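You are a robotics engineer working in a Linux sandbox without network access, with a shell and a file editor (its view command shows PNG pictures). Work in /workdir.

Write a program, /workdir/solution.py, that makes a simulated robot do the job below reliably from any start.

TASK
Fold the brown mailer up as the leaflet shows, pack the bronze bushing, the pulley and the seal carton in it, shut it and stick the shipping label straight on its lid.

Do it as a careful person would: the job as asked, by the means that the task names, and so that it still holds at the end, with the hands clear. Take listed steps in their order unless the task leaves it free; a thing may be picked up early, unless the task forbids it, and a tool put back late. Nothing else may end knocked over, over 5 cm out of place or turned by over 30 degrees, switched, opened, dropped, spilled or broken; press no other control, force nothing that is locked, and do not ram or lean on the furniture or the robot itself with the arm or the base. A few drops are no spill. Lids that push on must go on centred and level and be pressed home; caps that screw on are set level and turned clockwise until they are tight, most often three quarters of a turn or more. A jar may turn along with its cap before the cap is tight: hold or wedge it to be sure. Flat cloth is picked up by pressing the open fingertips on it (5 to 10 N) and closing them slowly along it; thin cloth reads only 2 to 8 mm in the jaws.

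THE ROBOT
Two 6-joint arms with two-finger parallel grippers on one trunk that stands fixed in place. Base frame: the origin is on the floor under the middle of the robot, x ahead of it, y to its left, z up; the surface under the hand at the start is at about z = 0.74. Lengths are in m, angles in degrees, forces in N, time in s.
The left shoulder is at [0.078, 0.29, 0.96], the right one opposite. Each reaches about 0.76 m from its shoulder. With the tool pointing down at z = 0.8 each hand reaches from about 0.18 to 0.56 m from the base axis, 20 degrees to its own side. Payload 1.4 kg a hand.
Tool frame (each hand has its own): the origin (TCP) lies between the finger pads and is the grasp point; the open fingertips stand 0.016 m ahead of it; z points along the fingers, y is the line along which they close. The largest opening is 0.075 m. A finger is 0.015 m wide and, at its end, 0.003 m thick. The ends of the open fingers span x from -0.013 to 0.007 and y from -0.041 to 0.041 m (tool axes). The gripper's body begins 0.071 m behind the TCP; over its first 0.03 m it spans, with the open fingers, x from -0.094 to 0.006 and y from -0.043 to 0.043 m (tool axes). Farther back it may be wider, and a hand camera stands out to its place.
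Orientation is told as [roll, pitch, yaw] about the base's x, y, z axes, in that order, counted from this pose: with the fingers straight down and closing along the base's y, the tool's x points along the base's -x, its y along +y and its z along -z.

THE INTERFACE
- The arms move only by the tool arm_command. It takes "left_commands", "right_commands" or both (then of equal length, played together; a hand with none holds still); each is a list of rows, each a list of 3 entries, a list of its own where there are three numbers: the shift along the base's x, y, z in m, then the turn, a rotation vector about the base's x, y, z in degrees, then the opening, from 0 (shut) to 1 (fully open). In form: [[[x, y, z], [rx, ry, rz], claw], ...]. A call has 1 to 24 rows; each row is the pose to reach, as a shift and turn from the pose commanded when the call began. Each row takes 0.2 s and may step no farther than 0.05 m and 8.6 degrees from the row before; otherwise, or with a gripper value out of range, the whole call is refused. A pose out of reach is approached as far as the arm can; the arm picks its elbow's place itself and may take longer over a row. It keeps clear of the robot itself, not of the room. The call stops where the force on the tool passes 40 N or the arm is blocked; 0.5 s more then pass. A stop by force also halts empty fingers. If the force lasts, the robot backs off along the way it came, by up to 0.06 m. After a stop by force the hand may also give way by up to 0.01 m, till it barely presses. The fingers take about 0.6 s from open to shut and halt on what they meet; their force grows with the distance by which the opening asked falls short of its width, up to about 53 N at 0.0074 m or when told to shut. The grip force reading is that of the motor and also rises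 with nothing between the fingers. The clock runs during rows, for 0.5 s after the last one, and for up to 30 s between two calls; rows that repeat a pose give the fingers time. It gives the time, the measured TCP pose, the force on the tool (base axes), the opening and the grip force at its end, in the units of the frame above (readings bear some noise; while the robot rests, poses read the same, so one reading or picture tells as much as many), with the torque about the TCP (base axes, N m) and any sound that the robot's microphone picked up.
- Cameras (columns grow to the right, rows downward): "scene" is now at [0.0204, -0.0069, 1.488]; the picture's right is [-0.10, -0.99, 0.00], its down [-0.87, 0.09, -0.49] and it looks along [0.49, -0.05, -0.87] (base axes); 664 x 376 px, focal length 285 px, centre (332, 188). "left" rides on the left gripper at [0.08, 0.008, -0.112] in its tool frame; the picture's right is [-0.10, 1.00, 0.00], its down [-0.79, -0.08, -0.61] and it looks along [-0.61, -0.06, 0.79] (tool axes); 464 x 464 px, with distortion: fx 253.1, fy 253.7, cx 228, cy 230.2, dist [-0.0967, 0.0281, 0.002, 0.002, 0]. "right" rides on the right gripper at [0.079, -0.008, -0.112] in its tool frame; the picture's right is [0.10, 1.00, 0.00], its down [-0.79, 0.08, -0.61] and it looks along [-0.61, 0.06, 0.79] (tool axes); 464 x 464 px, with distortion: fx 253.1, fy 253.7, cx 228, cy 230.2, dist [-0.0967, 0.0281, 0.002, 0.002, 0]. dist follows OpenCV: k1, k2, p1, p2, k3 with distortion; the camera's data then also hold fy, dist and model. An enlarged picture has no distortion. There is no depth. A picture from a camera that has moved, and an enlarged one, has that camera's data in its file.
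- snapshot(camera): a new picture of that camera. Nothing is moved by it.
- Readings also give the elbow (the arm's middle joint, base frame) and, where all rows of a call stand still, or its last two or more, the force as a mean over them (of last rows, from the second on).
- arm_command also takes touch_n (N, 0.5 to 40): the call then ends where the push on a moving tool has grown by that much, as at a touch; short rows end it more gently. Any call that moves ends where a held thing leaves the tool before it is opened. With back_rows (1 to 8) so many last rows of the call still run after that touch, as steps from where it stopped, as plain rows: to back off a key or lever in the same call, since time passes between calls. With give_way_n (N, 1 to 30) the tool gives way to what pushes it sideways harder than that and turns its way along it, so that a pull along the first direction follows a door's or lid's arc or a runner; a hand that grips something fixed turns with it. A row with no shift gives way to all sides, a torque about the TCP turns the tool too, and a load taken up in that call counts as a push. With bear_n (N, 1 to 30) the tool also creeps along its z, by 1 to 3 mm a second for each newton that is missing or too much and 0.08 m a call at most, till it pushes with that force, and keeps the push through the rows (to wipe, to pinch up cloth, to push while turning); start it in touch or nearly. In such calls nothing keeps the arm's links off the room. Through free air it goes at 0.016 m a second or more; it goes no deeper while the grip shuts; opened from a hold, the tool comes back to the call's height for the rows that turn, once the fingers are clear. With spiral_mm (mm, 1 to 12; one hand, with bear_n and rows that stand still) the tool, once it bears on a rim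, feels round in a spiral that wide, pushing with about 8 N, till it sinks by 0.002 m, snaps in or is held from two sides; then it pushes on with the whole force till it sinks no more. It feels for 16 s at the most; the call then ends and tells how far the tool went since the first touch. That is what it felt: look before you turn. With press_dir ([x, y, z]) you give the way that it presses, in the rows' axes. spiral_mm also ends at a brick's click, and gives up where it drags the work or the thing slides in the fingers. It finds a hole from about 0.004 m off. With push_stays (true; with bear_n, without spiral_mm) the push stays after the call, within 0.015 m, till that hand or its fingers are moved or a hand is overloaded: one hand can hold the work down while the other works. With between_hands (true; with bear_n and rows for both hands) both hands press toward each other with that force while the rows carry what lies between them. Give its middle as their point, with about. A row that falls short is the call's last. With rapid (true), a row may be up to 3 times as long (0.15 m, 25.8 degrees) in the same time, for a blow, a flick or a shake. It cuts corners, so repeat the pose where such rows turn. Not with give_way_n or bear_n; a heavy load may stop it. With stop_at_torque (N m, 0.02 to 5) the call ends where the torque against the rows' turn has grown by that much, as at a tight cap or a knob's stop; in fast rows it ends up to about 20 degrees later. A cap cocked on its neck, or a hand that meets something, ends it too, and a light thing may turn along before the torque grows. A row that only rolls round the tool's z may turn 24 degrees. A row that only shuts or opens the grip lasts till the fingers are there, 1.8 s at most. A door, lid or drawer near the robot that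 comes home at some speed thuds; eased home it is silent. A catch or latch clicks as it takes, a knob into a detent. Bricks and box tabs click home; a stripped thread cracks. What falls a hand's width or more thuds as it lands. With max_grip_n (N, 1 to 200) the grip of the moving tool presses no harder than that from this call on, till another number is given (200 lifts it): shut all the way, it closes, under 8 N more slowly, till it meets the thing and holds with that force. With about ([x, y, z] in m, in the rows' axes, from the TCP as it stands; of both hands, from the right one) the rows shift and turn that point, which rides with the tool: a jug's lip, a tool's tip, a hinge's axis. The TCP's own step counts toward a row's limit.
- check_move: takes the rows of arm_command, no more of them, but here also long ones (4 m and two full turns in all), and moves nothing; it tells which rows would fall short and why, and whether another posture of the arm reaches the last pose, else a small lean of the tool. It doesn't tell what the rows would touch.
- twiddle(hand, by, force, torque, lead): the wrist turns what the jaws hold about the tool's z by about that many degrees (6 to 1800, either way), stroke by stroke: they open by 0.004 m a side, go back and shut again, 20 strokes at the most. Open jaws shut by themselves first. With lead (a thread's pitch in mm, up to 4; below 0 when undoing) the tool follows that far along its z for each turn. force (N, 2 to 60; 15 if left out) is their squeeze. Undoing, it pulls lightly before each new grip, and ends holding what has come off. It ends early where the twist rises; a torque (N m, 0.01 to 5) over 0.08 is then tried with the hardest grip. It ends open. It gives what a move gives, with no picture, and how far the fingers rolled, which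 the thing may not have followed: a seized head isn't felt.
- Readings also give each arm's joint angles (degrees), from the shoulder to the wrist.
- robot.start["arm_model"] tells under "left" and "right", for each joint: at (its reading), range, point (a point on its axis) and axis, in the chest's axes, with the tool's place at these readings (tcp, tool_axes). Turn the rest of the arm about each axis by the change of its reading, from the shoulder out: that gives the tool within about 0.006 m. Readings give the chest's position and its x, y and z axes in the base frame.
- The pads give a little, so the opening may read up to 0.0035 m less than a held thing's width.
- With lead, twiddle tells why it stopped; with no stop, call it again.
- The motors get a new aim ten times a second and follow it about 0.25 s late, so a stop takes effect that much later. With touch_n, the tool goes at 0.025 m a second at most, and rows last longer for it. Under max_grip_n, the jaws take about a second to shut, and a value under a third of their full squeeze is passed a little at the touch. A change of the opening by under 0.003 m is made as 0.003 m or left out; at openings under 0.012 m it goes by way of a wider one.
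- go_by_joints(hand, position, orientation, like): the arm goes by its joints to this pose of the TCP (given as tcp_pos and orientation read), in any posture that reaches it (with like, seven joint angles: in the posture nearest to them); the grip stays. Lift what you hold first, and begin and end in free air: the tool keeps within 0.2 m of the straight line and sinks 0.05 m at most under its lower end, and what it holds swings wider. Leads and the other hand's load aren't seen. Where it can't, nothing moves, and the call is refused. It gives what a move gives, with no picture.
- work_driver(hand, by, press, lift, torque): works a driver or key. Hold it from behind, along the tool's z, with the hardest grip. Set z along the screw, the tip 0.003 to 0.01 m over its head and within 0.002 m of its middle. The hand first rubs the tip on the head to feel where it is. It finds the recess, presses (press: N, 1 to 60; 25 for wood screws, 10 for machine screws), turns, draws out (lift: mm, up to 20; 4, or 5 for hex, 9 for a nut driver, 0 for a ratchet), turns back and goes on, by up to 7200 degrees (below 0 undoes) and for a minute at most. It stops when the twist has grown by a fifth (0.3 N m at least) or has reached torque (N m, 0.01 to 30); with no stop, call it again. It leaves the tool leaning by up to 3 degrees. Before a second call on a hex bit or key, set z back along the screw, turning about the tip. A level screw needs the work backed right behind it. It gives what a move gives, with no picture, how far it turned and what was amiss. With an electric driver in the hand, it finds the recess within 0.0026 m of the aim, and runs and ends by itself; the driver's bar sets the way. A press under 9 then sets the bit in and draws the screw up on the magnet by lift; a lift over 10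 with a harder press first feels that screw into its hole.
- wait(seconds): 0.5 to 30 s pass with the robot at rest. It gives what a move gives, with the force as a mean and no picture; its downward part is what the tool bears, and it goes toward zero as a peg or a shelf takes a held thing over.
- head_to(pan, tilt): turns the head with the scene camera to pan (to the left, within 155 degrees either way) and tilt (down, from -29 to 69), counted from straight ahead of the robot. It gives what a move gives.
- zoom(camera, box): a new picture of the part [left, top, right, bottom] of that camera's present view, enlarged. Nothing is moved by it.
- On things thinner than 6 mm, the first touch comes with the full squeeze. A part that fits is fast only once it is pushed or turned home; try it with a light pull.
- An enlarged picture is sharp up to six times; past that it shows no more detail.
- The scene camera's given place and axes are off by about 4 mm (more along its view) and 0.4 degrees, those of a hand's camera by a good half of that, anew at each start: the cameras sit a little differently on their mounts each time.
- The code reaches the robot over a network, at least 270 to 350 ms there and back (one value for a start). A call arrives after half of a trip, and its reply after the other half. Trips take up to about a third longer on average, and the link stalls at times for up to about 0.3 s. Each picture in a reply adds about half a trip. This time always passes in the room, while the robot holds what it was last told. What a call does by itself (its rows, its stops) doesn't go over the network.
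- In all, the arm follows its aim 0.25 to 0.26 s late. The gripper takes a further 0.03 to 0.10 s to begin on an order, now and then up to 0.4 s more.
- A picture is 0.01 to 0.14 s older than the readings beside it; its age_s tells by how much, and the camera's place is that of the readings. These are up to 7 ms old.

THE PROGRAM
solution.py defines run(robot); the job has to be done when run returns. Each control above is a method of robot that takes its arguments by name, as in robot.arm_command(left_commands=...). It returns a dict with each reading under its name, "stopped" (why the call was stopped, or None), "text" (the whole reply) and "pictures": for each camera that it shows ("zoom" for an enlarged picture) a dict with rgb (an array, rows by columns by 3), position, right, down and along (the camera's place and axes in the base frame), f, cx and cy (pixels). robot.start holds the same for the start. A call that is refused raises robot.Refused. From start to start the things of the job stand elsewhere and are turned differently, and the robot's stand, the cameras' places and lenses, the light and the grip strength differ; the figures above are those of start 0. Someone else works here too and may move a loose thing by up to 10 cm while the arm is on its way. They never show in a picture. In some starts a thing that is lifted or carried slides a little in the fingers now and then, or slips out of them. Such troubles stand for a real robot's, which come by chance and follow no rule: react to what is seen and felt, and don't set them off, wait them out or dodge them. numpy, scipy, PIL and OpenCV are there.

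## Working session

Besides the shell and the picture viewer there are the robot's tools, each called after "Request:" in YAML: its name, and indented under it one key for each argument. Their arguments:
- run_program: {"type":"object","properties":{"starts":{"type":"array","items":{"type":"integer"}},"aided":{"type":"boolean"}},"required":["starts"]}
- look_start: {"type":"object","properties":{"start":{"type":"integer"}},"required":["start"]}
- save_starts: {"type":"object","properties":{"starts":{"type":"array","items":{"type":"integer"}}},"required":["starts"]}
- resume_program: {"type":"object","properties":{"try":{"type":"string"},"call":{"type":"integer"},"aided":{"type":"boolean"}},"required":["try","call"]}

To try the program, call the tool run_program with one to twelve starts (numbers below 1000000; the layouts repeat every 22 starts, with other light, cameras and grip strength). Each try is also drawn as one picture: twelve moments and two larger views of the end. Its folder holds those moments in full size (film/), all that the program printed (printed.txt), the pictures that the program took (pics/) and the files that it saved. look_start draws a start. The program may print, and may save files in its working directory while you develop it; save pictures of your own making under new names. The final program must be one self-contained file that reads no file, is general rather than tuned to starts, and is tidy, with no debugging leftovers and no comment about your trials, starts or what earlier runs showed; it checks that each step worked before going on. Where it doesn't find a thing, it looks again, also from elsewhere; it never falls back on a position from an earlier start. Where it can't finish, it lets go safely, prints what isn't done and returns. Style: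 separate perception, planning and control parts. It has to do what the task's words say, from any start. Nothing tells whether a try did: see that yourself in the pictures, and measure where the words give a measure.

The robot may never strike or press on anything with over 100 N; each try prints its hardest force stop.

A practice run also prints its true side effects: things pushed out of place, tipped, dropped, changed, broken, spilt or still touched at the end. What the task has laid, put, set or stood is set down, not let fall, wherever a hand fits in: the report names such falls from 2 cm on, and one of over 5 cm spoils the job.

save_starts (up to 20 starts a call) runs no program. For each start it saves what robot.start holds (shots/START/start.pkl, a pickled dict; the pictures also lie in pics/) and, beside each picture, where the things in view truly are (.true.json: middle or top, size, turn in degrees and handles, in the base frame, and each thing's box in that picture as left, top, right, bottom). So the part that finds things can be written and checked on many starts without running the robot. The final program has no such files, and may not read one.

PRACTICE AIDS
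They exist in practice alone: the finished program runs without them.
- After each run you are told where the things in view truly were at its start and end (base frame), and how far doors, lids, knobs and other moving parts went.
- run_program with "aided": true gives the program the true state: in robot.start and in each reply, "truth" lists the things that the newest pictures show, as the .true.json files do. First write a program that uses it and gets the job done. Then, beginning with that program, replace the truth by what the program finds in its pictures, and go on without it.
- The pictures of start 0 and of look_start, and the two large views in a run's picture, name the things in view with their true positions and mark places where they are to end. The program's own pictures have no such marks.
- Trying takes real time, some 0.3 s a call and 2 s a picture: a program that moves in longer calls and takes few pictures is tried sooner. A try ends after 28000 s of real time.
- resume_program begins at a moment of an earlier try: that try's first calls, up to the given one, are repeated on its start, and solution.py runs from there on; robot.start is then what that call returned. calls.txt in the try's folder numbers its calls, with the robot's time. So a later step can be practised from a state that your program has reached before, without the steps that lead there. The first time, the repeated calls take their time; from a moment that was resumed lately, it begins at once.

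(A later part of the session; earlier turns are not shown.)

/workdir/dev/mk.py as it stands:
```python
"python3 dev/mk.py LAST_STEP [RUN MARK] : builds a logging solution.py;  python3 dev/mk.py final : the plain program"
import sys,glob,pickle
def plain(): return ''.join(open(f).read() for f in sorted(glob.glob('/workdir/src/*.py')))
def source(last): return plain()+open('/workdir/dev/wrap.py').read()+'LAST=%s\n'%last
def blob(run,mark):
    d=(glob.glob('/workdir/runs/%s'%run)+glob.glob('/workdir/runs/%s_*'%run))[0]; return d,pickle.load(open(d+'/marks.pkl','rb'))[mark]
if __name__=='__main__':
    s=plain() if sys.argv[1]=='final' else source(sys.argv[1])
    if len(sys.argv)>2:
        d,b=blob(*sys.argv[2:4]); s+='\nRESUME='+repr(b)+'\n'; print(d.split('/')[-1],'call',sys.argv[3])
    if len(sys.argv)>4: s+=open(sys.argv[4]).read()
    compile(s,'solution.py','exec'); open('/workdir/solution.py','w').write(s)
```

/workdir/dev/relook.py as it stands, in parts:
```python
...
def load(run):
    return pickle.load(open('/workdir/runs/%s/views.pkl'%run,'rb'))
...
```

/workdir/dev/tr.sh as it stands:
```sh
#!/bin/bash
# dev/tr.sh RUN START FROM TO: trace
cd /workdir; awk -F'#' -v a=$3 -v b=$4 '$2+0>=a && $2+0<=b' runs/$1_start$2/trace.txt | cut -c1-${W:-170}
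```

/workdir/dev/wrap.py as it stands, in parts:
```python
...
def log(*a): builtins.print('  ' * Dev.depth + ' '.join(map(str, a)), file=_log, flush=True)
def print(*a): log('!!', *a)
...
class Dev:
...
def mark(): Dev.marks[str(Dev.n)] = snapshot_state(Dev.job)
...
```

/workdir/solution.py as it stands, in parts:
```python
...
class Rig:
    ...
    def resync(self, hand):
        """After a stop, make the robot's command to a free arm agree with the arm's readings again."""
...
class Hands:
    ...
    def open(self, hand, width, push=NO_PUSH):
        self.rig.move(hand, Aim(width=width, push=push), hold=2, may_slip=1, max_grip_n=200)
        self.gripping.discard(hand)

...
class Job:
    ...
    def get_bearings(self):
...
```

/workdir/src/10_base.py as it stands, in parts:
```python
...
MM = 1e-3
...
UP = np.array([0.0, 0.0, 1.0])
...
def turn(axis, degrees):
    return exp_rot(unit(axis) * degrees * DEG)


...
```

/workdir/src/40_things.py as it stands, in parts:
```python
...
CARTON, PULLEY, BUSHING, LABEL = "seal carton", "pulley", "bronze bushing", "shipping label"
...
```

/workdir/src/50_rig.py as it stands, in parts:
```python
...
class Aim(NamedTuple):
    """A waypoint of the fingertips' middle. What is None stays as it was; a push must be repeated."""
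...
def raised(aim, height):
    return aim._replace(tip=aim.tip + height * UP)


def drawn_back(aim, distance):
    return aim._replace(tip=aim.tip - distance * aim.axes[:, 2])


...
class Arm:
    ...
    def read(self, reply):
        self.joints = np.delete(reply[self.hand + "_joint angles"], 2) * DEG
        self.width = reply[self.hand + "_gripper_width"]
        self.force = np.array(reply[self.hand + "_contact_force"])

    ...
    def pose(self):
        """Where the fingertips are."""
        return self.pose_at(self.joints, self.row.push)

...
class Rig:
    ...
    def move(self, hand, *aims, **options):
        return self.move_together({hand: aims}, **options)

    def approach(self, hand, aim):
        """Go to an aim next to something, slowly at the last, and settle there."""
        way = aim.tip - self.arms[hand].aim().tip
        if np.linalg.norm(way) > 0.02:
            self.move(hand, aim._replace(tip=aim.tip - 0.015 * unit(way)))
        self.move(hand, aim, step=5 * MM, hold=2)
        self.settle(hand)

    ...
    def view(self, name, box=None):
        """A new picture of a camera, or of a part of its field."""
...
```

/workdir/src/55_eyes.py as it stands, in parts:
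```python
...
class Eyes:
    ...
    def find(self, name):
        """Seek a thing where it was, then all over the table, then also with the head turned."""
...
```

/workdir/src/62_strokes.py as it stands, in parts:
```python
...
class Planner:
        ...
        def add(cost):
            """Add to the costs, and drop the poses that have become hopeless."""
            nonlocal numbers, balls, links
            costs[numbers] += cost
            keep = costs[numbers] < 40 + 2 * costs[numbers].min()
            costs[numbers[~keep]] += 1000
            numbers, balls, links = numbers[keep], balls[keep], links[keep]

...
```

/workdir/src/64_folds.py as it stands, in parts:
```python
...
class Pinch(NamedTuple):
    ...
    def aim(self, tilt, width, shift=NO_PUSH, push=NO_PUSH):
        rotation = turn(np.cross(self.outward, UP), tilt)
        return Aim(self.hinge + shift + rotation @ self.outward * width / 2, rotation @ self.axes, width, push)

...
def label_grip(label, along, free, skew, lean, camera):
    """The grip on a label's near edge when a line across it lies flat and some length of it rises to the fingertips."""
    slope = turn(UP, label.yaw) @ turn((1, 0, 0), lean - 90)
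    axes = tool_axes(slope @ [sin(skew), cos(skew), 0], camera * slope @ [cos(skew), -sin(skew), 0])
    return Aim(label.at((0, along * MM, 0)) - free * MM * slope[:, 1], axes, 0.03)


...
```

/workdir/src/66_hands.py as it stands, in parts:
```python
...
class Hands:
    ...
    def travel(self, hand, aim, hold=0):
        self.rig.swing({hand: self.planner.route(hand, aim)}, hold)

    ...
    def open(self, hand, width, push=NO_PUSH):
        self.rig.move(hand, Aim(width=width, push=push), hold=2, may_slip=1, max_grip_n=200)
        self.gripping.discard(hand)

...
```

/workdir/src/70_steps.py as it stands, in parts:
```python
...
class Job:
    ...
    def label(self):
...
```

View /workdir/tmp/a.png

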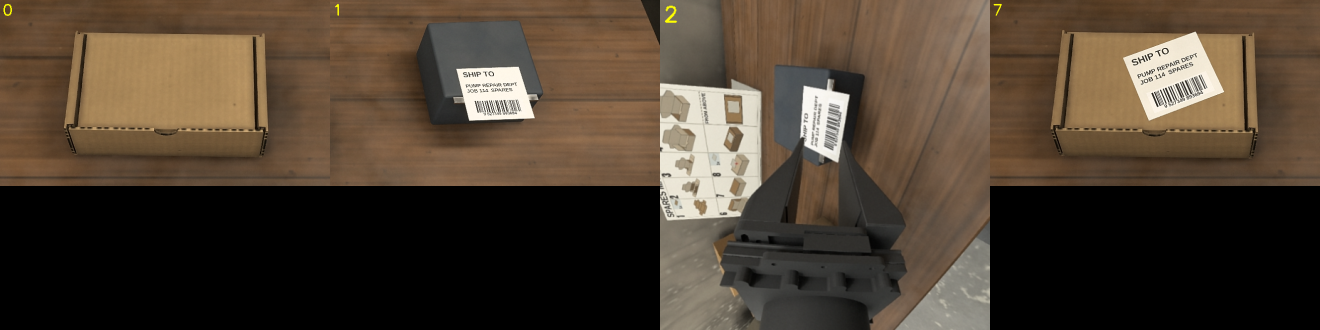

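```bash
cd /workdir && cat old/exps/e35.py | head -60; cut -c1-220 runs/084_start5/log.txt | head -50
```

```text
def lab(tag=''):
    t=Dev.truth['shipping label']; log('  #%d'%Dev.n,tag,{k:v for k,v in t.items() if k not in ('name','box')})
def label_axes(yaw,az,lean,cam):
    d=turn(UP,yaw)@[sin(az),cos(az),0]; return tool_axes(d*sin(lean)-UP*cos(lean),cam*np.cross(d,UP))
def exp(job):
    true_things(job); rig=job.rig; M=job.mailer
    A=M.tool((0,-.2,1),(-1,0,0)); job.travel('left',Aim(M.at(-6,-75,90),A,0.0)); rig.move('left',Aim(M.at(-6,-68,40)),Aim(M.at(-6,33,40)),step=10*MM,hold=1); rig.move('left',Aim(M.at(-6,15,40)),Aim(M.at(-6,15,120)))
    rig.swing({'left':ready_aim('left')}); job.belief.expect_place(.005,2,M.at(0,91,0)[:2],M.yaw); 'DRY' in globals() or true_place(job); relook(job); ang(); mark('pushed')
    t=Dev.truth['shipping label']; c=np.array(t['centre'])+[.0095,.001,0]; yaw=t['yaw']; R=turn(UP,yaw); h='right'
    A=label_axes(yaw,0,45,1); p=c+R@[0,-.022,0]
    job.planner.things=job.planner.things[:3]
    rig.swing({h:Aim(p-0.03*A[:,2]+0.06*UP,A,0.03)}); rig.move(h,Aim(p-0.035*A[:,2]),hold=2); rig.settle(h); rig.view(h)
    rig.approach(h,Aim(p,A)); rig.view(h); job.eyes.close_view(c,.1); lab('at'); mark('at')
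    rig.move(h,Aim(width=0.0),hold=8,max_grip_n=20); show(h); rig.view(h); job.eyes.close_view(c,.1); lab('shut'); mark('gripped')
    for d in ((0,-.01,.005),(0,-.03,.015),(0,-.045,.04),(0,-.03,.09)):
        rig.move(h,Aim(p+R@d),step=5*MM,hold=1); show(h); rig.view(h); lab('pull')
    job.eyes.close_view(c,.15); mark('lifted')
    route left 1 0.0
  #568 pic0 scene fit 0.63 [429.3  25.9] -89.6 {'fw': 91, 'bw': 90, 'l': 87, 'tf': 85, 'lfe': 90, 'lbe': 91, 'lO': 90, 'lT': 88, 'lI': 92, 'lW': 93, 'rfe': 90, 'rbe': 90, 'rO': 90, 'rT': 84, 'rI': 95, 'rW': 94}
  #568  [0.419, 0.025, 0.741] -90.0 0 {'bw': 90, 'fw': 90, 'lI': 92, 'lW': 92, 'lO': 90, 'lT': 88, 'l': 90, 'rI': 95, 'rW': 93, 'rT': 84, 'tf': 89}
MARK pushed 568
  #577 at {'centre': [0.375, -0.267, 0.815], 'size': [0.076, 0.07, 0.0], 'yaw': -94.0, 'tilt': 0, 'foot_top_z': [0.815, 0.816]}
MARK at 577
      r tip [290.  -64.7  81.1] lag [-0.1 -4.  -6.1] F [-0.8 -9.7  8.8] w 0.2
  #580 shut {'centre': [0.375, -0.267, 0.823], 'size': [0.076, 0.07, 0.0], 'yaw': -94.0, 'tilt': 0, 'foot_top_z': [0.815, 0.832]}
MARK gripped 580
      r tip [288.3 -72.6  81.7] lag [ 0.9 -6.1 -1.7] F [-0.4  7.6 -6.1] w 0.2
  #582 pull {'centre': [0.368, -0.267, 0.824], 'size': [0.076, 0.07, 0.0], 'yaw': -93.0, 'tilt': 0, 'foot_top_z': [0.815, 0.832]}
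      r tip [ 289.7 -101.    87.6] lag [-2.1  2.4  2.4] F [-0.2  3.1 -1.1] w 0.2
  #584 pull {'centre': [0.339, -0.269, 0.826], 'size': [0.076, 0.07, 0.0], 'yaw': -94.0, 'tilt': 13, 'foot_top_z': [0.815, 0.838]}
      r tip [ 288.6 -114.4  112.8] lag [-2.1  0.8  2.2] F [ 1.   1.3 -2.7] w 0.2
  #586 pull {'centre': [0.323, -0.267, 0.839], 'size': [0.076, 0.07, 0.0], 'yaw': -94.0, 'tilt': 41, 'foot_top_z': [0.815, 0.863]}
      r tip [ 287.7 -101.6  161.2] lag [-0.1  3.   3.8] F [-0.8  0.  -2.1] w 0.2
  #588 pull {'centre': [0.335, -0.264, 0.887], 'size': [0.076, 0.07, 0.0], 'yaw': -94.0, 'tilt': 43, 'foot_top_z': [0.862, 0.912]}
MARK lifted 589
calls 589 real 65 s
```

```bash
cd /workdir && cat > tmp/x.py <<'EOF'
def lab(job,tag=''):
    job.rig.view('right'); t=Dev.truth['shipping label']; f=Dev.truth.get('label feeder'); a=job.rig.arms['right']; R=turn(UP,Dev.lab.yaw)
    g=lambda v:'[%.0f %.0f %.0f]'%tuple(v)
    log('#%d'%Dev.n,tag,'tip',g((a.pose()[0]-Dev.lab.place)@R*1e3),'F',g(a.force@R),'label',g(np.array(t['centre'])*1e3),t['yaw'],t['tilt'],t['foot_top_z'],'feeder',f and (g(np.array(f['centre'])*1e3),f['yaw'],f['tilt']))
def experiment(job):
    rig,hands=job.rig,job.hands
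    job.planner.target,label=LABEL,job.eyes.find(LABEL); Dev.lab=label; R=turn(UP,label.yaw)
    take=label_grip(label,-22,0,0,45,1)
    hands.travel("right", raised(drawn_back(take, 0.04), 0.03), hold=3); lab(job)
    rig.move("right", drawn_back(take, 0.035), hold=2); rig.approach("right", take); lab(job,'at')
    p=label_grip(label,-12,10,0,45,1).tip
    rig.move('right',Aim(p,width=0.0),hold=8,max_grip_n=20); hands.gripping.add('right'); lab(job,'shut'); mark()
    for d in WAY:
        rig.move('right',Aim(p+R@np.array(d)*MM),step=4*MM,hold=1); lab(job,str(d))
    return True
WAY=[(0,-y,0) for y in range(4,50,5)]
EOF
python3 dev/mk.py 8 094_start8 749 tmp/x.py
```

```text
094_start8 call 749
```

Request:
resume_program:
  try: "094_start8"
  call: 749
  aided: true

```text
start 8: the program ran to its end; ended at 1766 s after 33 calls; force stops 0; side effects: mp label is still touched; picture: runs/096_start8/film.png
truly, at the start (base frame, m): brown mailer middle [0.4, 0.042, 0.741], turned -87.0 degrees; bronze bushing middle [0.482, 0.263, 0.749], turned 91.0 degrees; brown mailer inside top [0.404, 0.042, 0.743], turned -87.0 degrees; pulley middle [0.33, 0.369, 0.748], turned -67.0 degrees; seal carton middle [0.436, 0.342, 0.748], turned 1.0 degrees; shipping label middle [0.414, -0.281, 0.815], turned -88.0 degrees; brown mailer left inner wall middle [0.388, 0.235, 0.741], turned to -0.0 degrees (shut 90.0, open 0.0); brown mailer left wall top middle [0.39, 0.201, 0.741], turned to -0.0 degrees (shut 90.0, open 0.0); brown mailer left front ear middle [0.312, 0.149, 0.741], turned to -0.0 degrees (shut 90.0, open 0.0); brown mailer left outer wall middle [0.392, 0.166, 0.741], turned to -0.0 degrees (shut 90.0, open 0.0); brown mailer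 right front ear middle [0.325, -0.076, 0.741], turned to -0.0 degrees (shut 90.0, open 0.0); brown mailer front wall middle [0.317, 0.037, 0.741], turned to 0.0 degrees (shut 90.0, open 0.0); brown mailer right outer wall middle [0.407, -0.083, 0.741], turned to -0.0 degrees (shut 90.0, open 0.0); brown mailer left back ear middle [0.475, 0.159, 0.741], turned to 0.0 degrees (shut 90.0, open 0.0); brown mailer right wall top middle [0.409, -0.118, 0.741], turned to -0.0 degrees (shut 90.0, open 0.0); brown mailer right inner wall middle [0.411, -0.152, 0.741], turned to -0.0 degrees (shut 90.0, open 0.0)
truly, at the end (base frame, m): shipping label middle [0.375, -0.282, 0.823], turned -87.0 degrees; label feeder middle [0.423, -0.279, 0.777], turned -87.0 degrees; brown mailer right wall top middle [0.385, -0.06, 0.805], turned to 81.7 degrees (shut 90.0, open 0.0); brown mailer right outer wall middle [0.385, -0.063, 0.773], turned to 89.6 degrees (shut 90.0, open 0.0); brown mailer right inner wall middle [0.385, -0.056, 0.775], turned to 97.6 degrees (shut 90.0, open 0.0); brown mailer lid middle [0.386, 0.031, 0.802], turned to 91.5 degrees (shut 90.0, open 0.0); brown mailer front wall middle [0.334, 0.031, 0.773], turned to 89.2 degrees (shut 90.0, open 0.0); brown mailer left inner wall middle [0.387, 0.117, 0.775], turned to 97.7 degrees (shut 90.0, open 0.0); brown mailer left wall top middle [0.387, 0.121, 0.805], turned to 81.6 degrees (shut 90.0, open 0.0); brown mailer left outer wall middle [0.387, 0.124, 0.773], turned to 89.6 degrees (shut 90.0, open 0.0)
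truly, parts that move: brown mailer left inner wall turns from 90 (shut) to 0 (open) degrees: -0 at the start, -0 to 97.7 on the way, 97.7 at the end; brown mailer left wall top turns from 90 (shut) to 0 (open) degrees: -0 at the start, -0 to 81.6 on the way, 81.6 at the end; brown mailer left front ear turns from 90 (shut) to 0 (open) degrees: -0 at the start, -0 to 89.5 on the way, 89.5 at the end; brown mailer left outer wall turns from 90 (shut) to 0 (open) degrees: -0 at the start, -0 to 89.6 on the way, 89.6 at the end; brown mailer right front ear turns from 90 (shut) to 0 (open) degrees: -0 at the start, -0 to -0 on the way, -0 at the end; brown mailer front wall turns from 90 (shut) to 0 (open) degrees: 0 at the start, 0 to 89.2 on the way, 89.2 at the end; brown mailer right outer wall turns from 90 (shut) to 0 (open) degrees: -0 at the start, -0 to 89.6 on the way, 89.6 at the end; brown mailer left back ear turns from 90 (shut) to 0 (open) degrees: 0 at the start, 0 to 0 on the way, 0 at the end
```

```bash
cd /workdir && cut -c1-200 runs/096_start8/log.txt | head -70
```

```text
#750 spot shipping label p0 (414,-285,-88) q0.99 true (414,-281,815,-88) tilt 0
#753  tip [6 -54 50] F [0 1 0] label [414 -281 815] -88.0 0 [0.815, 0.816] feeder ('[461 -280 777]', -88.0, 0)
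#760 at tip [-2 -10 9] F [-1 -1 1] label [415 -281 821] -88.0 0 [0.815, 0.826] feeder ('[461 -280 777]', -88.0, 0)
#762 shut tip [2 -23 7] F [-3 -11 9] label [414 -282 823] -88.0 0 [0.815, 0.832] feeder ('[461 -280 777]', -88.0, 0)
#764 (0, -4, 0) tip [2 -23 7] F [-2 -0 1] label [414 -282 823] -88.0 0 [0.815, 0.831] feeder ('[462 -280 777]', -88.0, 0)
#766 (0, -9, 0) tip [2 -24 7] F [-1 9 -6] label [413 -282 823] -88.0 0 [0.815, 0.831] feeder ('[461 -280 777]', -88.0, 0)
#768 (0, -14, 0) tip [1 -26 7] F [-0 12 -8] label [412 -282 823] -87.0 0 [0.815, 0.831] feeder ('[460 -280 777]', -87.0, 0)
#770 (0, -19, 0) tip [1 -31 7] F [1 11 -7] label [406 -282 823] -87.0 0 [0.815, 0.831] feeder ('[454 -280 777]', -87.0, 0)
#772 (0, -24, 0) tip [1 -36 7] F [1 11 -6] label [402 -282 823] -87.0 0 [0.815, 0.831] feeder ('[449 -280 777]', -87.0, 0)
#774 (0, -29, 0) tip [1 -41 7] F [1 10 -7] label [396 -282 823] -87.0 0 [0.815, 0.831] feeder ('[444 -279 777]', -87.0, 0)
#776 (0, -34, 0) tip [0 -46 7] F [1 11 -7] label [391 -282 823] -87.0 0 [0.815, 0.831] feeder ('[439 -279 777]', -87.0, 0)
#778 (0, -39, 0) tip [0 -51 8] F [-1 11 -6] label [386 -282 823] -87.0 0 [0.815, 0.831] feeder ('[434 -279 777]', -87.0, 0)
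#780 (0, -44, 0) tip [0 -56 7] F [1 11 -5] label [381 -282 823] -87.0 0 [0.815, 0.831] feeder ('[429 -279 777]', -87.0, 0)
#782 (0, -49, 0) tip [0 -62 7] F [0 9 -6] label [375 -282 823] -87.0 0 [0.815, 0.831] feeder ('[423 -279 777]', -87.0, 0)
calls 782 real 50 s
```

```bash
cd /workdir && dev/tr.sh 096 8 751 762; sed -i 's/^WAY=.*/WAY=[(0,0.45*z,z) for z in range(4,75,5)]/; s/rig,hands=job.rig,job.hands/rig,hands=job.rig,job.hands; rig.resync("right")/' tmp/x.py; python3 dev/mk.py 8 094_start8 749 tmp/x.py; sed -n '/def approach/,/def settle/p' src/50_rig.py; sed -n '/def miss/,/^    def [a-z]*(self, [a-z]*=/p;/def correction/,/^$/p' src/20_arm.py | head -40
```

```text
#752 r [322 -22 125] lag[-6 4 8] F[0 1 0] w30 (386,31,-91) fw=89 lfe=90 lI=98 lO=90 lT=82 l=92 rI=98 rO=90 rT=82
#754 r [322 -19 92] lag[-6 4 8] F[-0 -1 2] w30  
#755 r [320 -9 76] lag[-6 8 10] F[-1 -2 0] w30  
#756 r [317 7 70] lag[-3 3 5] F[-0 -3 2] w30  
#757 r [315 12 74] lag[-1 -2 1] F[-0 -2 2] w30  
#758 r [314 13 74] lag[0 -3 1] F[-0 -1 1] w30  
#759 r [311 21 84] lag[3 -11 -9] F[-1 -1 1] w30  
#761 r [316 10 82] lag[-2 3 0] F[-2 -11 9] w0  
094_start8 call 749
    def approach(self, hand, aim):
        """Go to an aim next to something, slowly at the last, and settle there."""
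        way = aim.tip - self.arms[hand].aim().tip
        if np.linalg.norm(way) > 0.02:
            self.move(hand, aim._replace(tip=aim.tip - 0.015 * unit(way)))
        self.move(hand, aim, step=5 * MM, hold=2)
        self.settle(hand)

    def swing(self, routes, hold=0):
        """Take hands through free air by way of far-off aims, joint by joint."""
        rows = {}
        for hand, aims in routes.items():
            arm = self.arms[hand]
            rows[hand] = [arm.row]
            for aim in aims:
                wanted, last = arm.joints_for(aim.tip, aim.axes), rows[hand][-1]
                if wanted is None:
                    raise Failure(f"the {hand} hand cannot reach {np.round(aim.tip, 3)}")
                rows[hand] += [last] + arm.sweep(last, wanted, last.width if aim.width is None else aim.width)
        self.play({hand: hand_rows[2:] for hand, hand_rows in rows.items()}, hold)

    def settle(self, *hands, within=1.2 * MM, tries=3):
```

Request:
resume_program:
  try: "094_start8"
  call: 749
  aided: true

```text
start 8: the program ran to its end; ended at 1765 s after 32 calls; force stops 0; side effects: none; picture: runs/097_start8/film.png
truly, at the start (base frame, m): brown mailer middle [0.4, 0.042, 0.741], turned -87.0 degrees; bronze bushing middle [0.482, 0.263, 0.749], turned 91.0 degrees; brown mailer inside top [0.404, 0.042, 0.743], turned -87.0 degrees; pulley middle [0.33, 0.369, 0.748], turned -67.0 degrees; seal carton middle [0.436, 0.342, 0.748], turned 1.0 degrees; shipping label middle [0.414, -0.281, 0.815], turned -88.0 degrees; brown mailer left inner wall middle [0.388, 0.235, 0.741], turned to -0.0 degrees (shut 90.0, open 0.0); brown mailer left wall top middle [0.39, 0.201, 0.741], turned to -0.0 degrees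 (shut 90.0, open 0.0); brown mailer left front ear middle [0.312, 0.149, 0.741], turned to -0.0 degrees (shut 90.0, open 0.0); brown mailer left outer wall middle [0.392, 0.166, 0.741], turned to -0.0 degrees (shut 90.0, open 0.0); brown mailer right front ear middle [0.325, -0.076, 0.741], turned to -0.0 degrees (shut 90.0, open 0.0); brown mailer front wall middle [0.317, 0.037, 0.741], turned to 0.0 degrees (shut 90.0, open 0.0); brown mailer right outer wall middle [0.407, -0.083, 0.741], turned to -0.0 degrees (shut 90.0, open 0.0); brown mailer left back ear middle [0.475, 0.159, 0.741], turned to 0.0 degrees (shut 90.0, open 0.0); brown mailer right wall top middle [0.409, -0.118, 0.741], turned to -0.0 degrees (shut 90.0, open 0.0); brown mailer right inner wall middle [0.411, -0.152, 0.741], turned to -0.0 degrees (shut 90.0, open 0.0)
truly, at the end (base frame, m): shipping label middle [0.413, -0.281, 0.815], turned -88.0 degrees; label feeder middle [0.461, -0.279, 0.777], turned -88.0 degrees; brown mailer right wall top middle [0.385, -0.06, 0.805], turned to 81.7 degrees (shut 90.0, open 0.0); brown mailer right outer wall middle [0.385, -0.063, 0.773], turned to 89.6 degrees (shut 90.0, open 0.0); brown mailer right inner wall middle [0.385, -0.056, 0.775], turned to 97.6 degrees (shut 90.0, open 0.0); brown mailer lid middle [0.386, 0.031, 0.802], turned to 91.5 degrees (shut 90.0, open 0.0); brown mailer front wall middle [0.334, 0.031, 0.773], turned to 89.2 degrees (shut 90.0, open 0.0); brown mailer left wall top middle [0.387, 0.121, 0.805], turned to 81.6 degrees (shut 90.0, open 0.0); brown mailer left inner wall middle [0.387, 0.117, 0.775], turned to 97.7 degrees (shut 90.0, open 0.0); brown mailer left outer wall middle [0.387, 0.124, 0.773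], turned to 89.6 degrees (shut 90.0, open 0.0); leaflet middle [0.796, -0.063, 0.873], turned -92.0 degrees
truly, parts that move: brown mailer left inner wall turns from 90 (shut) to 0 (open) degrees: -0 at the start, -0 to 97.7 on the way, 97.7 at the end; brown mailer left wall top turns from 90 (shut) to 0 (open) degrees: -0 at the start, -0 to 81.6 on the way, 81.6 at the end; brown mailer left front ear turns from 90 (shut) to 0 (open) degrees: -0 at the start, -0 to 89.5 on the way, 89.5 at the end; brown mailer left outer wall turns from 90 (shut) to 0 (open) degrees: -0 at the start, -0 to 89.6 on the way, 89.6 at the end; brown mailer right front ear turns from 90 (shut) to 0 (open) degrees: -0 at the start, -0 to -0 on the way, -0 at the end; brown mailer front wall turns from 90 (shut) to 0 (open) degrees: 0 at the start, 0 to 89.2 on the way, 89.2 at the end; brown mailer right outer wall turns from 90 (shut) to 0 (open) degrees: -0 at the start, -0 to 89.6 on the way, 89.6 at the end; brown mailer left back ear turns from 90 (shut) to 0 (open) degrees: 0 at the start, 0 to 0 on the way, 0 at the end
```

```bash
cd /workdir && cut -c1-200 runs/097_start8/log.txt | head -70
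```

```text
#752 spot shipping label p0 (414,-285,-88) q0.99 true (414,-281,815,-88) tilt 0
#755  tip [1 -50 57] F [1 1 0] label [414 -281 815] -88.0 0 [0.815, 0.816] feeder ('[461 -280 777]', -88.0, 0)
#762 at tip [-1 -21 -0] F [-0 -2 0] label [414 -281 815] -88.0 0 [0.815, 0.816] feeder ('[461 -280 777]', -88.0, 0)
#764 shut tip [-2 -19 6] F [-0 -0 1] label [415 -281 824] -88.0 0 [0.815, 0.832] feeder ('[461 -280 777]', -88.0, 0)
#766 (0, 1.8, 4) tip [-1 -19 6] F [-1 2 -3] label [415 -281 824] -88.0 0 [0.815, 0.833] feeder ('[461 -280 777]', -88.0, 0)
#768 (0, 4.05, 9) tip [-2 -19 7] F [-0 5 -5] label [415 -281 824] -88.0 0 [0.815, 0.833] feeder ('[461 -280 777]', -88.0, 0)
#770 (0, 6.3, 14) tip [-1 -21 8] F [0 5 -10] label [415 -281 824] -88.0 0 [0.815, 0.833] feeder ('[461 -280 777]', -88.0, 0)
#772 (0, 8.55, 19) tip [-2 -21 9] F [-1 5 -9] label [415 -281 824] -88.0 0 [0.815, 0.833] feeder ('[461 -279 777]', -88.0, 0)
#774 (0, 10.8, 24) tip [-2 -22 11] F [-0 5 -12] label [415 -281 824] -88.0 0 [0.815, 0.834] feeder ('[461 -279 777]', -88.0, 0)
#776 (0, 13.05, 29) tip [-2 -23 13] F [-1 5 -10] label [415 -281 824] -88.0 0 [0.815, 0.834] feeder ('[461 -279 777]', -88.0, 0)
#778 (0, 15.3, 34) tip [-2 -23 15] F [-0 5 -12] label [413 -281 825] -88.0 0 [0.814, 0.835] feeder ('[461 -279 777]', -88.0, 0)
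#780 (0, 17.55, 39) tip [-2 -23 18] F [-0 2 -10] label [413 -281 826] -88.0 0 [0.814, 0.837] feeder ('[461 -279 777]', -88.0, 0)
#781 EXTRA {'stopped': 'stopped in row 3 (right hand): the held thing left the tool; the commanded pose is now the measured one'}
FAILED stopped in row 3 (right hand): the held thing left the tool; the commanded pose is now the measured one
calls 781 real 38 s
```

```bash
cd /workdir && python3 - <<'EOF'
s=open('tmp/x.py').read()
s=s[:s.index("    for d in WAY")]+'''    for lean in (35,25,15,5,-5,-15):
        rig.move('right',label_grip(label,-12,10,0,lean,1)._replace(width=None),step=4*MM,hold=1); lab(job,'lean %d'%lean)
    mark(); a=rig.arms['right'].aim()
    for z in range(4,50,5):
        rig.move('right',Aim(a.tip+R@np.array([0,z*.8,z*.7])*MM),step=4*MM,hold=1); lab(job,str(z))
    return True
'''
s=s.replace('max_grip_n=20','max_grip_n=45')
open('tmp/x.py','w').write(s)
EOF
python3 dev/mk.py 8 094_start8 749 tmp/x.py
```

```text
094_start8 call 749
```

Request:
resume_program:
  try: "094_start8"
  call: 749
  aided: true

```text
start 8: the program ran to its end; ended at 1773 s after 39 calls; force stops 0; side effects: none; picture: runs/098_start8/film.png
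truly, at the start (base frame, m): brown mailer middle [0.4, 0.042, 0.741], turned -87.0 degrees; bronze bushing middle [0.482, 0.263, 0.749], turned 91.0 degrees; brown mailer inside top [0.404, 0.042, 0.743], turned -87.0 degrees; pulley middle [0.33, 0.369, 0.748], turned -67.0 degrees; seal carton middle [0.436, 0.342, 0.748], turned 1.0 degrees; shipping label middle [0.414, -0.281, 0.815], turned -88.0 degrees; brown mailer left inner wall middle [0.388, 0.235, 0.741], turned to -0.0 degrees (shut 90.0, open 0.0); brown mailer left wall top middle [0.39, 0.201, 0.741], turned to -0.0 degrees (shut 90.0, open 0.0); brown mailer left front ear middle [0.312, 0.149, 0.741], turned to -0.0 degrees (shut 90.0, open 0.0); brown mailer left outer wall middle [0.392, 0.166, 0.741], turned to -0.0 degrees (shut 90.0, open 0.0); brown mailer right front ear middle [0.325, -0.076, 0.741], turned to -0.0 degrees (shut 90.0, open 0.0); brown mailer front wall middle [0.317, 0.037, 0.741], turned to 0.0 degrees (shut 90.0, open 0.0); brown mailer right outer wall middle [0.407, -0.083, 0.741], turned to -0.0 degrees (shut 90.0, open 0.0); brown mailer left back ear middle [0.475, 0.159, 0.741], turned to 0.0 degrees (shut 90.0, open 0.0); brown mailer right wall top middle [0.409, -0.118, 0.741], turned to -0.0 degrees (shut 90.0, open 0.0); brown mailer right inner wall middle [0.411, -0.152, 0.741], turned to -0.0 degrees (shut 90.0, open 0.0)
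truly, at the end (base frame, m): shipping label middle [0.414, -0.281, 0.815], turned -88.0 degrees; label feeder middle [0.461, -0.279, 0.777], turned -88.0 degrees; brown mailer right wall top middle [0.385, -0.06, 0.805], turned to 81.7 degrees (shut 90.0, open 0.0); brown mailer right outer wall middle [0.385, -0.063, 0.773], turned to 89.6 degrees (shut 90.0, open 0.0); brown mailer right inner wall middle [0.385, -0.056, 0.775], turned to 97.6 degrees (shut 90.0, open 0.0); brown mailer lid middle [0.386, 0.031, 0.802], turned to 91.5 degrees (shut 90.0, open 0.0); brown mailer front wall middle [0.334, 0.031, 0.773], turned to 89.2 degrees (shut 90.0, open 0.0); brown mailer left wall top middle [0.387, 0.121, 0.805], turned to 81.6 degrees (shut 90.0, open 0.0); brown mailer left inner wall middle [0.387, 0.117, 0.775], turned to 97.7 degrees (shut 90.0, open 0.0); brown mailer left outer wall middle [0.387, 0.124, 0.773], turned to 89.6 degrees (shut 90.0, open 0.0); leaflet middle [0.796, -0.063, 0.873], turned -92.0 degrees
truly, parts that move: brown mailer left inner wall turns from 90 (shut) to 0 (open) degrees: -0 at the start, -0 to 97.7 on the way, 97.7 at the end; brown mailer left wall top turns from 90 (shut) to 0 (open) degrees: -0 at the start, -0 to 81.6 on the way, 81.6 at the end; brown mailer left front ear turns from 90 (shut) to 0 (open) degrees: -0 at the start, -0 to 89.5 on the way, 89.5 at the end; brown mailer left outer wall turns from 90 (shut) to 0 (open) degrees: -0 at the start, -0 to 89.6 on the way, 89.6 at the end; brown mailer right front ear turns from 90 (shut) to 0 (open) degrees: -0 at the start, -0 to -0 on the way, -0 at the end; brown mailer front wall turns from 90 (shut) to 0 (open) degrees: 0 at the start, 0 to 89.2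 on the way, 89.2 at the end; brown mailer right outer wall turns from 90 (shut) to 0 (open) degrees: -0 at the start, -0 to 89.6 on the way, 89.6 at the end; brown mailer left back ear turns from 90 (shut) to 0 (open) degrees: 0 at the start, 0 to 0 on the way, 0 at the end
```

```bash
cd /workdir && cut -c1-200 runs/098_start8/log.txt | head -70
```

```text
#752 spot shipping label p0 (414,-285,-88) q0.99 true (414,-281,815,-88) tilt 0
#755  tip [1 -50 56] F [1 2 -0] label [414 -281 815] -88.0 0 [0.815, 0.816] feeder ('[461 -280 777]', -88.0, 0)
#761 at tip [0 -22 0] F [-1 -2 1] label [414 -281 815] -88.0 0 [0.815, 0.816] feeder ('[461 -280 777]', -88.0, 0)
#763 shut tip [-1 -20 6] F [-1 -1 1] label [414 -281 824] -88.0 0 [0.815, 0.832] feeder ('[461 -280 777]', -88.0, 0)
#765 lean 35 tip [-1 -19 7] F [-1 -0 -3] label [414 -281 825] -88.0 0 [0.815, 0.835] feeder ('[461 -280 777]', -88.0, 0)
#767 lean 25 tip [-1 -18 7] F [-0 -2 -0] label [414 -281 826] -88.0 0 [0.815, 0.837] feeder ('[461 -280 777]', -88.0, 0)
#769 lean 15 tip [-1 -16 8] F [0 -3 1] label [414 -281 827] -88.0 0 [0.815, 0.838] feeder ('[461 -280 777]', -88.0, 0)
#771 lean 5 tip [-1 -14 9] F [-0 -4 0] label [414 -281 827] -88.0 0 [0.815, 0.839] feeder ('[461 -280 777]', -88.0, 0)
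#773 lean -5 tip [-1 -13 9] F [-0 -3 0] label [414 -281 827] -88.0 0 [0.815, 0.839] feeder ('[461 -280 777]', -88.0, 0)
#775 lean -15 tip [-1 -12 10] F [0 -4 -0] label [414 -281 827] -88.0 0 [0.815, 0.838] feeder ('[461 -280 777]', -88.0, 0)
#777 4 tip [-1 -11 9] F [0 -6 -1] label [414 -281 827] -88.0 0 [0.815, 0.838] feeder ('[461 -279 777]', -88.0, 0)
#779 9 tip [-1 -11 11] F [0 -6 -2] label [414 -281 827] -88.0 0 [0.815, 0.838] feeder ('[461 -279 777]', -88.0, 0)
#781 14 tip [-1 -10 13] F [0 -6 -2] label [414 -281 827] -88.0 0 [0.815, 0.838] feeder ('[461 -279 777]', -88.0, 0)
#783 19 tip [-1 -9 15] F [1 -7 -2] label [414 -281 826] -88.0 0 [0.815, 0.838] feeder ('[461 -279 777]', -88.0, 0)
#785 24 tip [-1 -7 18] F [0 -8 -4] label [414 -281 826] -88.0 0 [0.815, 0.838] feeder ('[461 -279 777]', -88.0, 0)
#787 29 tip [-2 -5 20] F [2 -8 -6] label [414 -281 826] -88.0 0 [0.815, 0.837] feeder ('[461 -279 777]', -88.0, 0)
#788 EXTRA {'stopped': 'stopped in row 2 (right hand): the held thing left the tool; the commanded pose is now the measured one'}
FAILED stopped in row 2 (right hand): the held thing left the tool; the commanded pose is now the measured one
calls 788 real 67 s
```

```bash
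cd /workdir && python3 - <<'EOF'
import cv2,glob,numpy as np
fs=sorted(glob.glob('runs/098_start8/pics/*.png')); print([f.split('/')[-1] for f in fs])
a=cv2.imread([f for f in fs if 'zoom' in f][0]); h,w=a.shape[:2]; print(a.shape)
R=[cv2.imread(f) for f in fs if 'right' in f]
ims=[a[h//5:h*4//5,w//3:w*2//3+20]]+[R[i][90:330,130:340] for i in (2,3,8,-1)]
ims=[cv2.resize(i,(int(i.shape[1]*400/i.shape[0]),400),interpolation=cv2.INTER_CUBIC) for i in ims]
cv2.imwrite('tmp/a.png',np.hstack(ims))
EOF
python3 - <<'EOF'
import json,glob
t=json.load(open(glob.glob('/workdir/shots/8/pics/*scene.true.json')[0]))
for x in (t if isinstance(t,list) else t.get('things',t)):
    if 'label' in str(x.get('name')): print(x)
EOF
```

```text
['817_zoom.png', '820_zoom.png', '823_right.png', '829_right.png', '831_right.png', '833_right.png', '835_right.png', '837_right.png', '839_right.png', '841_right.png', '843_right.png', '845_right.png', '847_right.png', '849_right.png', '851_right.png', '853_right.png', '855_right.png']
(376, 664, 3)
{'name': 'shipping label', 'centre': [0.414, -0.281, 0.815], 'size': [0.076, 0.07, 0.0], 'yaw': -88.0, 'tilt': 0, 'foot_top_z': [0.815, 0.816], 'box': [435, 172, 470, 196]}
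```

View /workdir/tmp/a.png

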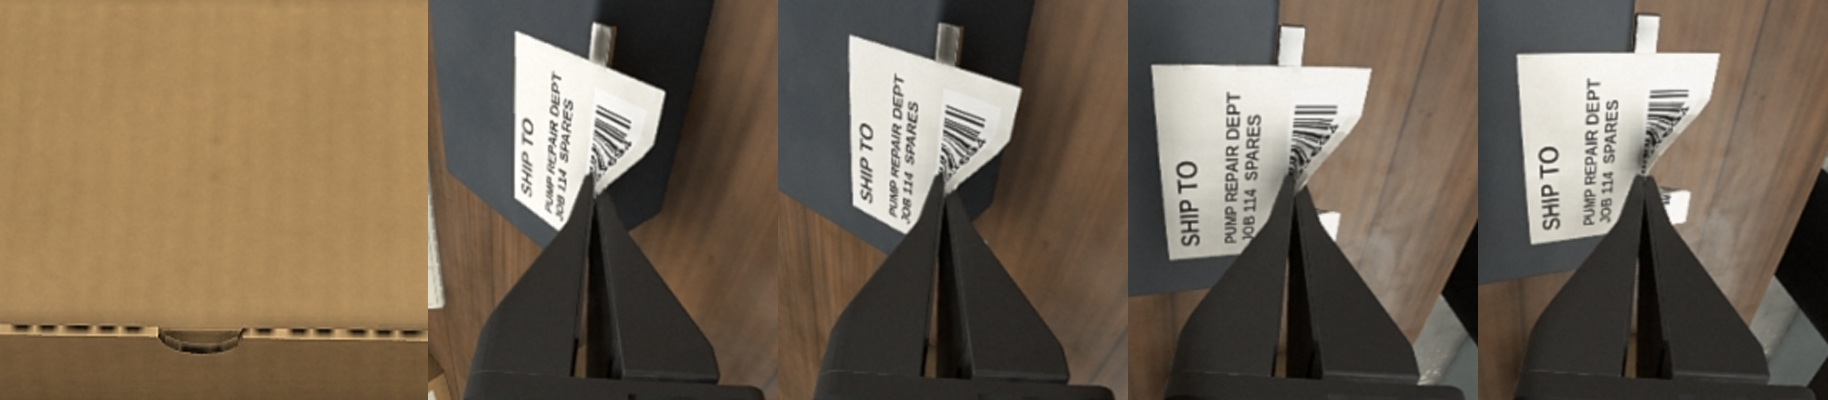

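```bash
cd /workdir && python3 - <<'EOF'
s=open('tmp/x.py').read()
s=s[:s.index("    for lean in (35")]+'''    for d in range(4,60,6):
        rig.move('right',Aim(p+R@np.array([0,-d*.8,d*.6])*MM),step=4*MM,hold=1); lab(job,str(d))
    return True
'''
s=s.replace('; rig.resync("right")','; job.get_bearings(); mark(); log("#%d bearings"%Dev.n)').replace('max_grip_n=45','max_grip_n=200')
open('tmp/x.py','w').write(s)
EOF
python3 - <<'EOF'
import sys; sys.path.insert(0,'/workdir/dev'); import mk
open('/workdir/solution.py','w').write(mk.source(8)+open('/workdir/tmp/x.py').read())
EOF
```

```text
(no output)
```

Request:
run_program:
  starts: [8,5,16]
  aided: true

```text
start 8: the program ran to its end; ended at 163 s after 83 calls; force stops 0; side effects: mp label is still touched; picture: runs/099_start8/film.png
truly, at the start (base frame, m): brown mailer middle [0.4, 0.042, 0.741], turned -87.0 degrees; bronze bushing middle [0.482, 0.263, 0.749], turned 91.0 degrees; brown mailer inside top [0.404, 0.042, 0.743], turned -87.0 degrees; pulley middle [0.33, 0.369, 0.748], turned -67.0 degrees; seal carton middle [0.436, 0.342, 0.748], turned 1.0 degrees; shipping label middle [0.414, -0.281, 0.815], turned -88.0 degrees; brown mailer left inner wall middle [0.388, 0.235, 0.741], turned to -0.0 degrees (shut 90.0, open 0.0); brown mailer left wall top middle [0.39, 0.201, 0.741], turned to -0.0 degrees (shut 90.0, open 0.0); brown mailer left front ear middle [0.312, 0.149, 0.741], turned to -0.0 degrees (shut 90.0, open 0.0); brown mailer left outer wall middle [0.392, 0.166, 0.741], turned to -0.0 degrees (shut 90.0, open 0.0); brown mailer right front ear middle [0.325, -0.076, 0.741], turned to -0.0 degrees (shut 90.0, open 0.0); brown mailer front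 wall middle [0.317, 0.037, 0.741], turned to 0.0 degrees (shut 90.0, open 0.0); brown mailer right outer wall middle [0.407, -0.083, 0.741], turned to -0.0 degrees (shut 90.0, open 0.0); brown mailer left back ear middle [0.475, 0.159, 0.741], turned to 0.0 degrees (shut 90.0, open 0.0); brown mailer right wall top middle [0.409, -0.118, 0.741], turned to -0.0 degrees (shut 90.0, open 0.0); brown mailer right inner wall middle [0.411, -0.152, 0.741], turned to -0.0 degrees (shut 90.0, open 0.0)
truly, at the end (base frame, m): brown mailer middle [0.4, 0.042, 0.741], turned -87.0 degrees; bronze bushing middle [0.482, 0.263, 0.749], turned 91.0 degrees; brown mailer inside top [0.404, 0.042, 0.743], turned -87.0 degrees; pulley middle [0.33, 0.369, 0.748], turned -67.0 degrees; seal carton middle [0.436, 0.342, 0.748], turned 1.0 degrees; shipping label middle [0.337, -0.283, 0.825], turned -86.0 degrees; label feeder middle [0.385, -0.28, 0.777], turned -86.0 degrees; brown mailer right inner wall middle [0.411, -0.152, 0.741], turned to -0.0 degrees (shut 90.0, open 0.0); brown mailer right wall top middle [0.409, -0.118, 0.741], turned to -0.0 degrees (shut 90.0, open 0.0); brown mailer right front ear middle [0.325, -0.076, 0.741], turned to -0.0 degrees (shut 90.0, open 0.0); brown mailer right outer wall middle [0.407, -0.083, 0.741], turned to -0.0 degrees (shut 90.0, open 0.0); brown mailer right back ear middle [0.488, -0.066, 0.741], turned to 0.0 degrees (shut 90.0, open 0.0); brown mailer front wall middle [0.317, 0.037, 0.741], turned to 0.0 degrees (shut 90.0, open 0.0); brown mailer right lid wing middle [0.57, -0.054, 0.741], turned to 0.0 degrees (shut 90.0, open 0.0); brown mailer left inner wall middle [0.388, 0.235, 0.741], turned to -0.0 degrees (shut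 90.0, open 0.0); brown mailer back wall middle [0.483, 0.046, 0.741], turned to -0.0 degrees (shut 90.0, open 0.0)
truly, parts that move: brown mailer left inner wall turns from 90 (shut) to 0 (open) degrees: -0 at the start, -0 to -0 on the way, -0 at the end; brown mailer left wall top turns from 90 (shut) to 0 (open) degrees: -0 at the start, -0 to -0 on the way, -0 at the end; brown mailer left front ear turns from 90 (shut) to 0 (open) degrees: -0 at the start, -0 to -0 on the way, -0 at the end; brown mailer left outer wall turns from 90 (shut) to 0 (open) degrees: -0 at the start, -0 to -0 on the way, -0 at the end; brown mailer right front ear turns from 90 (shut) to 0 (open) degrees: -0 at the start, -0 to -0 on the way, -0 at the end; brown mailer front wall turns from 90 (shut) to 0 (open) degrees: 0 at the start, 0 to 0 on the way, 0 at the end; brown mailer right outer wall turns from 90 (shut) to 0 (open) degrees: -0 at the start, -0 to -0 on the way, -0 at the end; brown mailer left back ear turns from 90 (shut) to 0 (open) degrees: 0 at the start, 0 to 0 on the way, 0 at the end

start 5: the program ran to its end; ended at 134 s after 60 calls; force stops 1, the hardest at 51 N; side effects: mp label is still touched; picture: runs/099_start5/film.png
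truly, at the start (base frame, m): brown mailer middle [0.353, 0.16, 0.741], turned -91.0 degrees; bronze bushing middle [0.293, 0.471, 0.749], turned 61.0 degrees; brown mailer inside top [0.357, 0.16, 0.743], turned -91.0 degrees; pulley middle [0.457, 0.446, 0.748], turned 45.0 degrees; seal carton middle [0.604, 0.357, 0.748], turned 109.0 degrees; shipping label middle [0.375, -0.267, 0.815], turned -94.0 degrees; label feeder middle [0.423, -0.27, 0.777], turned -94.0 degrees; brown mailer left front ear middle [0.274, 0.275, 0.741], turned to -0.0 degrees (shut 90.0, open 0.0); brown mailer left outer wall middle [0.356, 0.285, 0.741], turned to -0.0 degrees (shut 90.0, open 0.0); brown mailer left wall top middle [0.357, 0.32, 0.741], turned to -0.0 degrees (shut 90.0, open 0.0); brown mailer left inner wall middle [0.358, 0.354, 0.741], turned to -0.0 degrees (shut 90.0, open 0.0); brown mailer front wall middle [0.27, 0.162, 0.741], turned to 0.0 degrees (shut 90.0, open 0.0); brown mailer left back ear middle [0.437, 0.271, 0.741], turned to 0.0 degrees (shut 90.0, open 0.0); brown mailer back wall middle [0.436, 0.158, 0.741], turned to -0.0 degrees (shut 90.0, open 0.0); brown mailer right front ear middle [0.269, 0.05, 0.741], turned to -0.0 degrees (shut 90.0, open 0.0); brown mailer left lid wing middle [0.52, 0.261, 0.741], turned to 0.0 degrees (shut 90.0, open 0.0)
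truly, at the end (base frame, m): brown mailer middle [0.353, 0.16, 0.741], turned -91.0 degrees; bronze bushing middle [0.293, 0.471, 0.749], turned 61.0 degrees; brown mailer inside top [0.357, 0.16, 0.743], turned -91.0 degrees; pulley middle [0.457, 0.446, 0.748], turned 45.0 degrees; seal carton middle [0.604, 0.357, 0.748], turned 109.0 degrees; shipping label middle [0.376, -0.268, 0.823], turned -94.0 degrees; label feeder middle [0.424, -0.27, 0.777], turned -94.0 degrees; brown mailer right inner wall middle [0.348, -0.033, 0.741], turned to -0.0 degrees (shut 90.0, open 0.0); brown mailer right wall top middle [0.349, 0.0, 0.741], turned to -0.0 degrees (shut 90.0, open 0.0); brown mailer left inner wall middle [0.358, 0.354, 0.741], turned to -0.0 degrees (shut 90.0, open 0.0); brown mailer left wall top middle [0.357, 0.32, 0.741], turned to -0.0 degrees (shut 90.0, open 0.0); brown mailer right outer wall middle [0.35, 0.035, 0.741], turned to -0.0 degrees (shut 90.0, open 0.0); brown mailer left front ear middle [0.274, 0.275, 0.741], turned to -0.0 degrees (shut 90.0, open 0.0); brown mailer left outer wall middle [0.356, 0.285, 0.741], turned to -0.0 degrees (shut 90.0, open 0.0); brown mailer right back ear middle [0.432, 0.046, 0.741], turned to 0.0 degrees (shut 90.0, open 0.0); brown mailer right front ear middle [0.269, 0.05, 0.741], turned to -0.0 degrees (shut 90.0, open 0.0)
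truly, parts that move: brown mailer left front ear turns from 90 (shut) to 0 (open) degrees: -0 at the start, -0 to -0 on the way, -0 at the end; brown mailer left outer wall turns from 90 (shut) to 0 (open) degrees: -0 at the start, -0 to -0 on the way, -0 at the end; brown mailer left wall top turns from 90 (shut) to 0 (open) degrees: -0 at the start, -0 to -0 on the way, -0 at the end; brown mailer left inner wall turns from 90 (shut) to 0 (open) degrees: -0 at the start, -0 to -0 on the way, -0 at the end; brown mailer front wall turns from 90 (shut) to 0 (open) degrees: 0 at the start, 0 to 0 on the way, 0 at the end; brown mailer left back ear turns from 90 (shut) to 0 (open) degrees: 0 at the start, 0 to 0 on the way, 0 at the end; brown mailer back wall turns from 90 (shut) to 0 (open) degrees: -0 at the start, -0 to -0 on the way, -0 at the end; brown mailer right front ear turns from 90 (shut) to 0 (open) degrees: -0 at the start, -0 to -0 on the way, -0 at the end

start 16: the program ran to its end; ended at 157 s after 82 calls; force stops 0; side effects: mp label is still touched; picture: runs/099_start16/film.png
truly, at the start (base frame, m): brown mailer middle [0.431, 0.008, 0.741], turned -136.0 degrees; bronze bushing middle [0.496, 0.224, 0.749], turned -100.0 degrees; brown mailer inside top [0.434, 0.005, 0.743], turned -136.0 degrees; pulley middle [0.417, 0.299, 0.748], turned -156.0 degrees; seal carton middle [0.623, 0.241, 0.748], turned -107.0 degrees; shipping label middle [0.607, -0.302, 0.815], turned -93.0 degrees; brown mailer front wall middle [0.373, 0.067, 0.741], turned to 0.0 degrees (shut 90.0, open 0.0); brown mailer left front ear middle [0.455, 0.145, 0.741], turned to -0.0 degrees (shut 90.0, open 0.0); brown mailer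 right front ear middle [0.294, -0.013, 0.741], turned to -0.0 degrees (shut 90.0, open 0.0); brown mailer left outer wall middle [0.521, 0.095, 0.741], turned to -0.0 degrees (shut 90.0, open 0.0); brown mailer right outer wall middle [0.342, -0.08, 0.741], turned to -0.0 degrees (shut 90.0, open 0.0); brown mailer left wall top middle [0.546, 0.119, 0.741], turned to -0.0 degrees (shut 90.0, open 0.0); brown mailer right inner wall middle [0.293, -0.128, 0.741], turned to -0.0 degrees (shut 90.0, open 0.0); brown mailer right lid wing middle [0.471, -0.183, 0.741], turned to 0.0 degrees (shut 90.0, open 0.0); brown mailer right wall top middle [0.317, -0.104, 0.741], turned to -0.0 degrees (shut 90.0, open 0.0); brown mailer left inner wall middle [0.57, 0.143, 0.741], turned to -0.0 degrees (shut 90.0, open 0.0)
truly, at the end (base frame, m): brown mailer middle [0.431, 0.008, 0.741], turned -136.0 degrees; bronze bushing middle [0.496, 0.224, 0.749], turned -100.0 degrees; brown mailer inside top [0.434, 0.005, 0.743], turned -136.0 degrees; pulley middle [0.417, 0.299, 0.748], turned -156.0 degrees; seal carton middle [0.623, 0.241, 0.748], turned -107.0 degrees; shipping label middle [0.553, -0.3, 0.824], turned -91.0 degrees; label feeder middle [0.601, -0.3, 0.777], turned -91.0 degrees; brown mailer right lid wing middle [0.471, -0.183, 0.741], turned to 0.0 degrees (shut 90.0, open 0.0); brown mailer tuck flap middle [0.6, -0.166, 0.741], turned to -0.0 degrees (shut 90.0, open 0.0); brown mailer lid middle [0.546, -0.11, 0.741], turned to -0.0 degrees (shut 90.0, open 0.0); brown mailer right back ear middle [0.408, -0.129, 0.741], turned to 0.0 degrees (shut 90.0, open 0.0); brown mailer back wall middle [0.489, -0.052, 0.741], turned to -0.0 degrees (shut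 90.0, open 0.0); brown mailer left lid wing middle [0.621, -0.037, 0.741], turned to 0.0 degrees (shut 90.0, open 0.0); brown mailer right wall top middle [0.317, -0.104, 0.741], turned to -0.0 degrees (shut 90.0, open 0.0); brown mailer right outer wall middle [0.342, -0.08, 0.741], turned to -0.0 degrees (shut 90.0, open 0.0); brown mailer right inner wall middle [0.293, -0.128, 0.741], turned to -0.0 degrees (shut 90.0, open 0.0)
truly, parts that move: brown mailer front wall turns from 90 (shut) to 0 (open) degrees: 0 at the start, 0 to 0 on the way, 0 at the end; brown mailer left front ear turns from 90 (shut) to 0 (open) degrees: -0 at the start, -0 to -0 on the way, -0 at the end; brown mailer right front ear turns from 90 (shut) to 0 (open) degrees: -0 at the start, -0 to -0 on the way, -0 at the end; brown mailer left outer wall turns from 90 (shut) to 0 (open) degrees: -0 at the start, -0 to -0 on the way, -0 at the end; brown mailer right outer wall turns from 90 (shut) to 0 (open) degrees: -0 at the start, -0 to -0 on the way, -0 at the end; brown mailer left wall top turns from 90 (shut) to 0 (open) degrees: -0 at the start, -0 to -0 on the way, -0 at the end; brown mailer right inner wall turns from 90 (shut) to 0 (open) degrees: -0 at the start, -0 to -0 on the way, -0 at the end; brown mailer right lid wing turns from 90 (shut) to 0 (open) degrees: 0 at the start, 0 to 0 on the way, 0 at the end
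```

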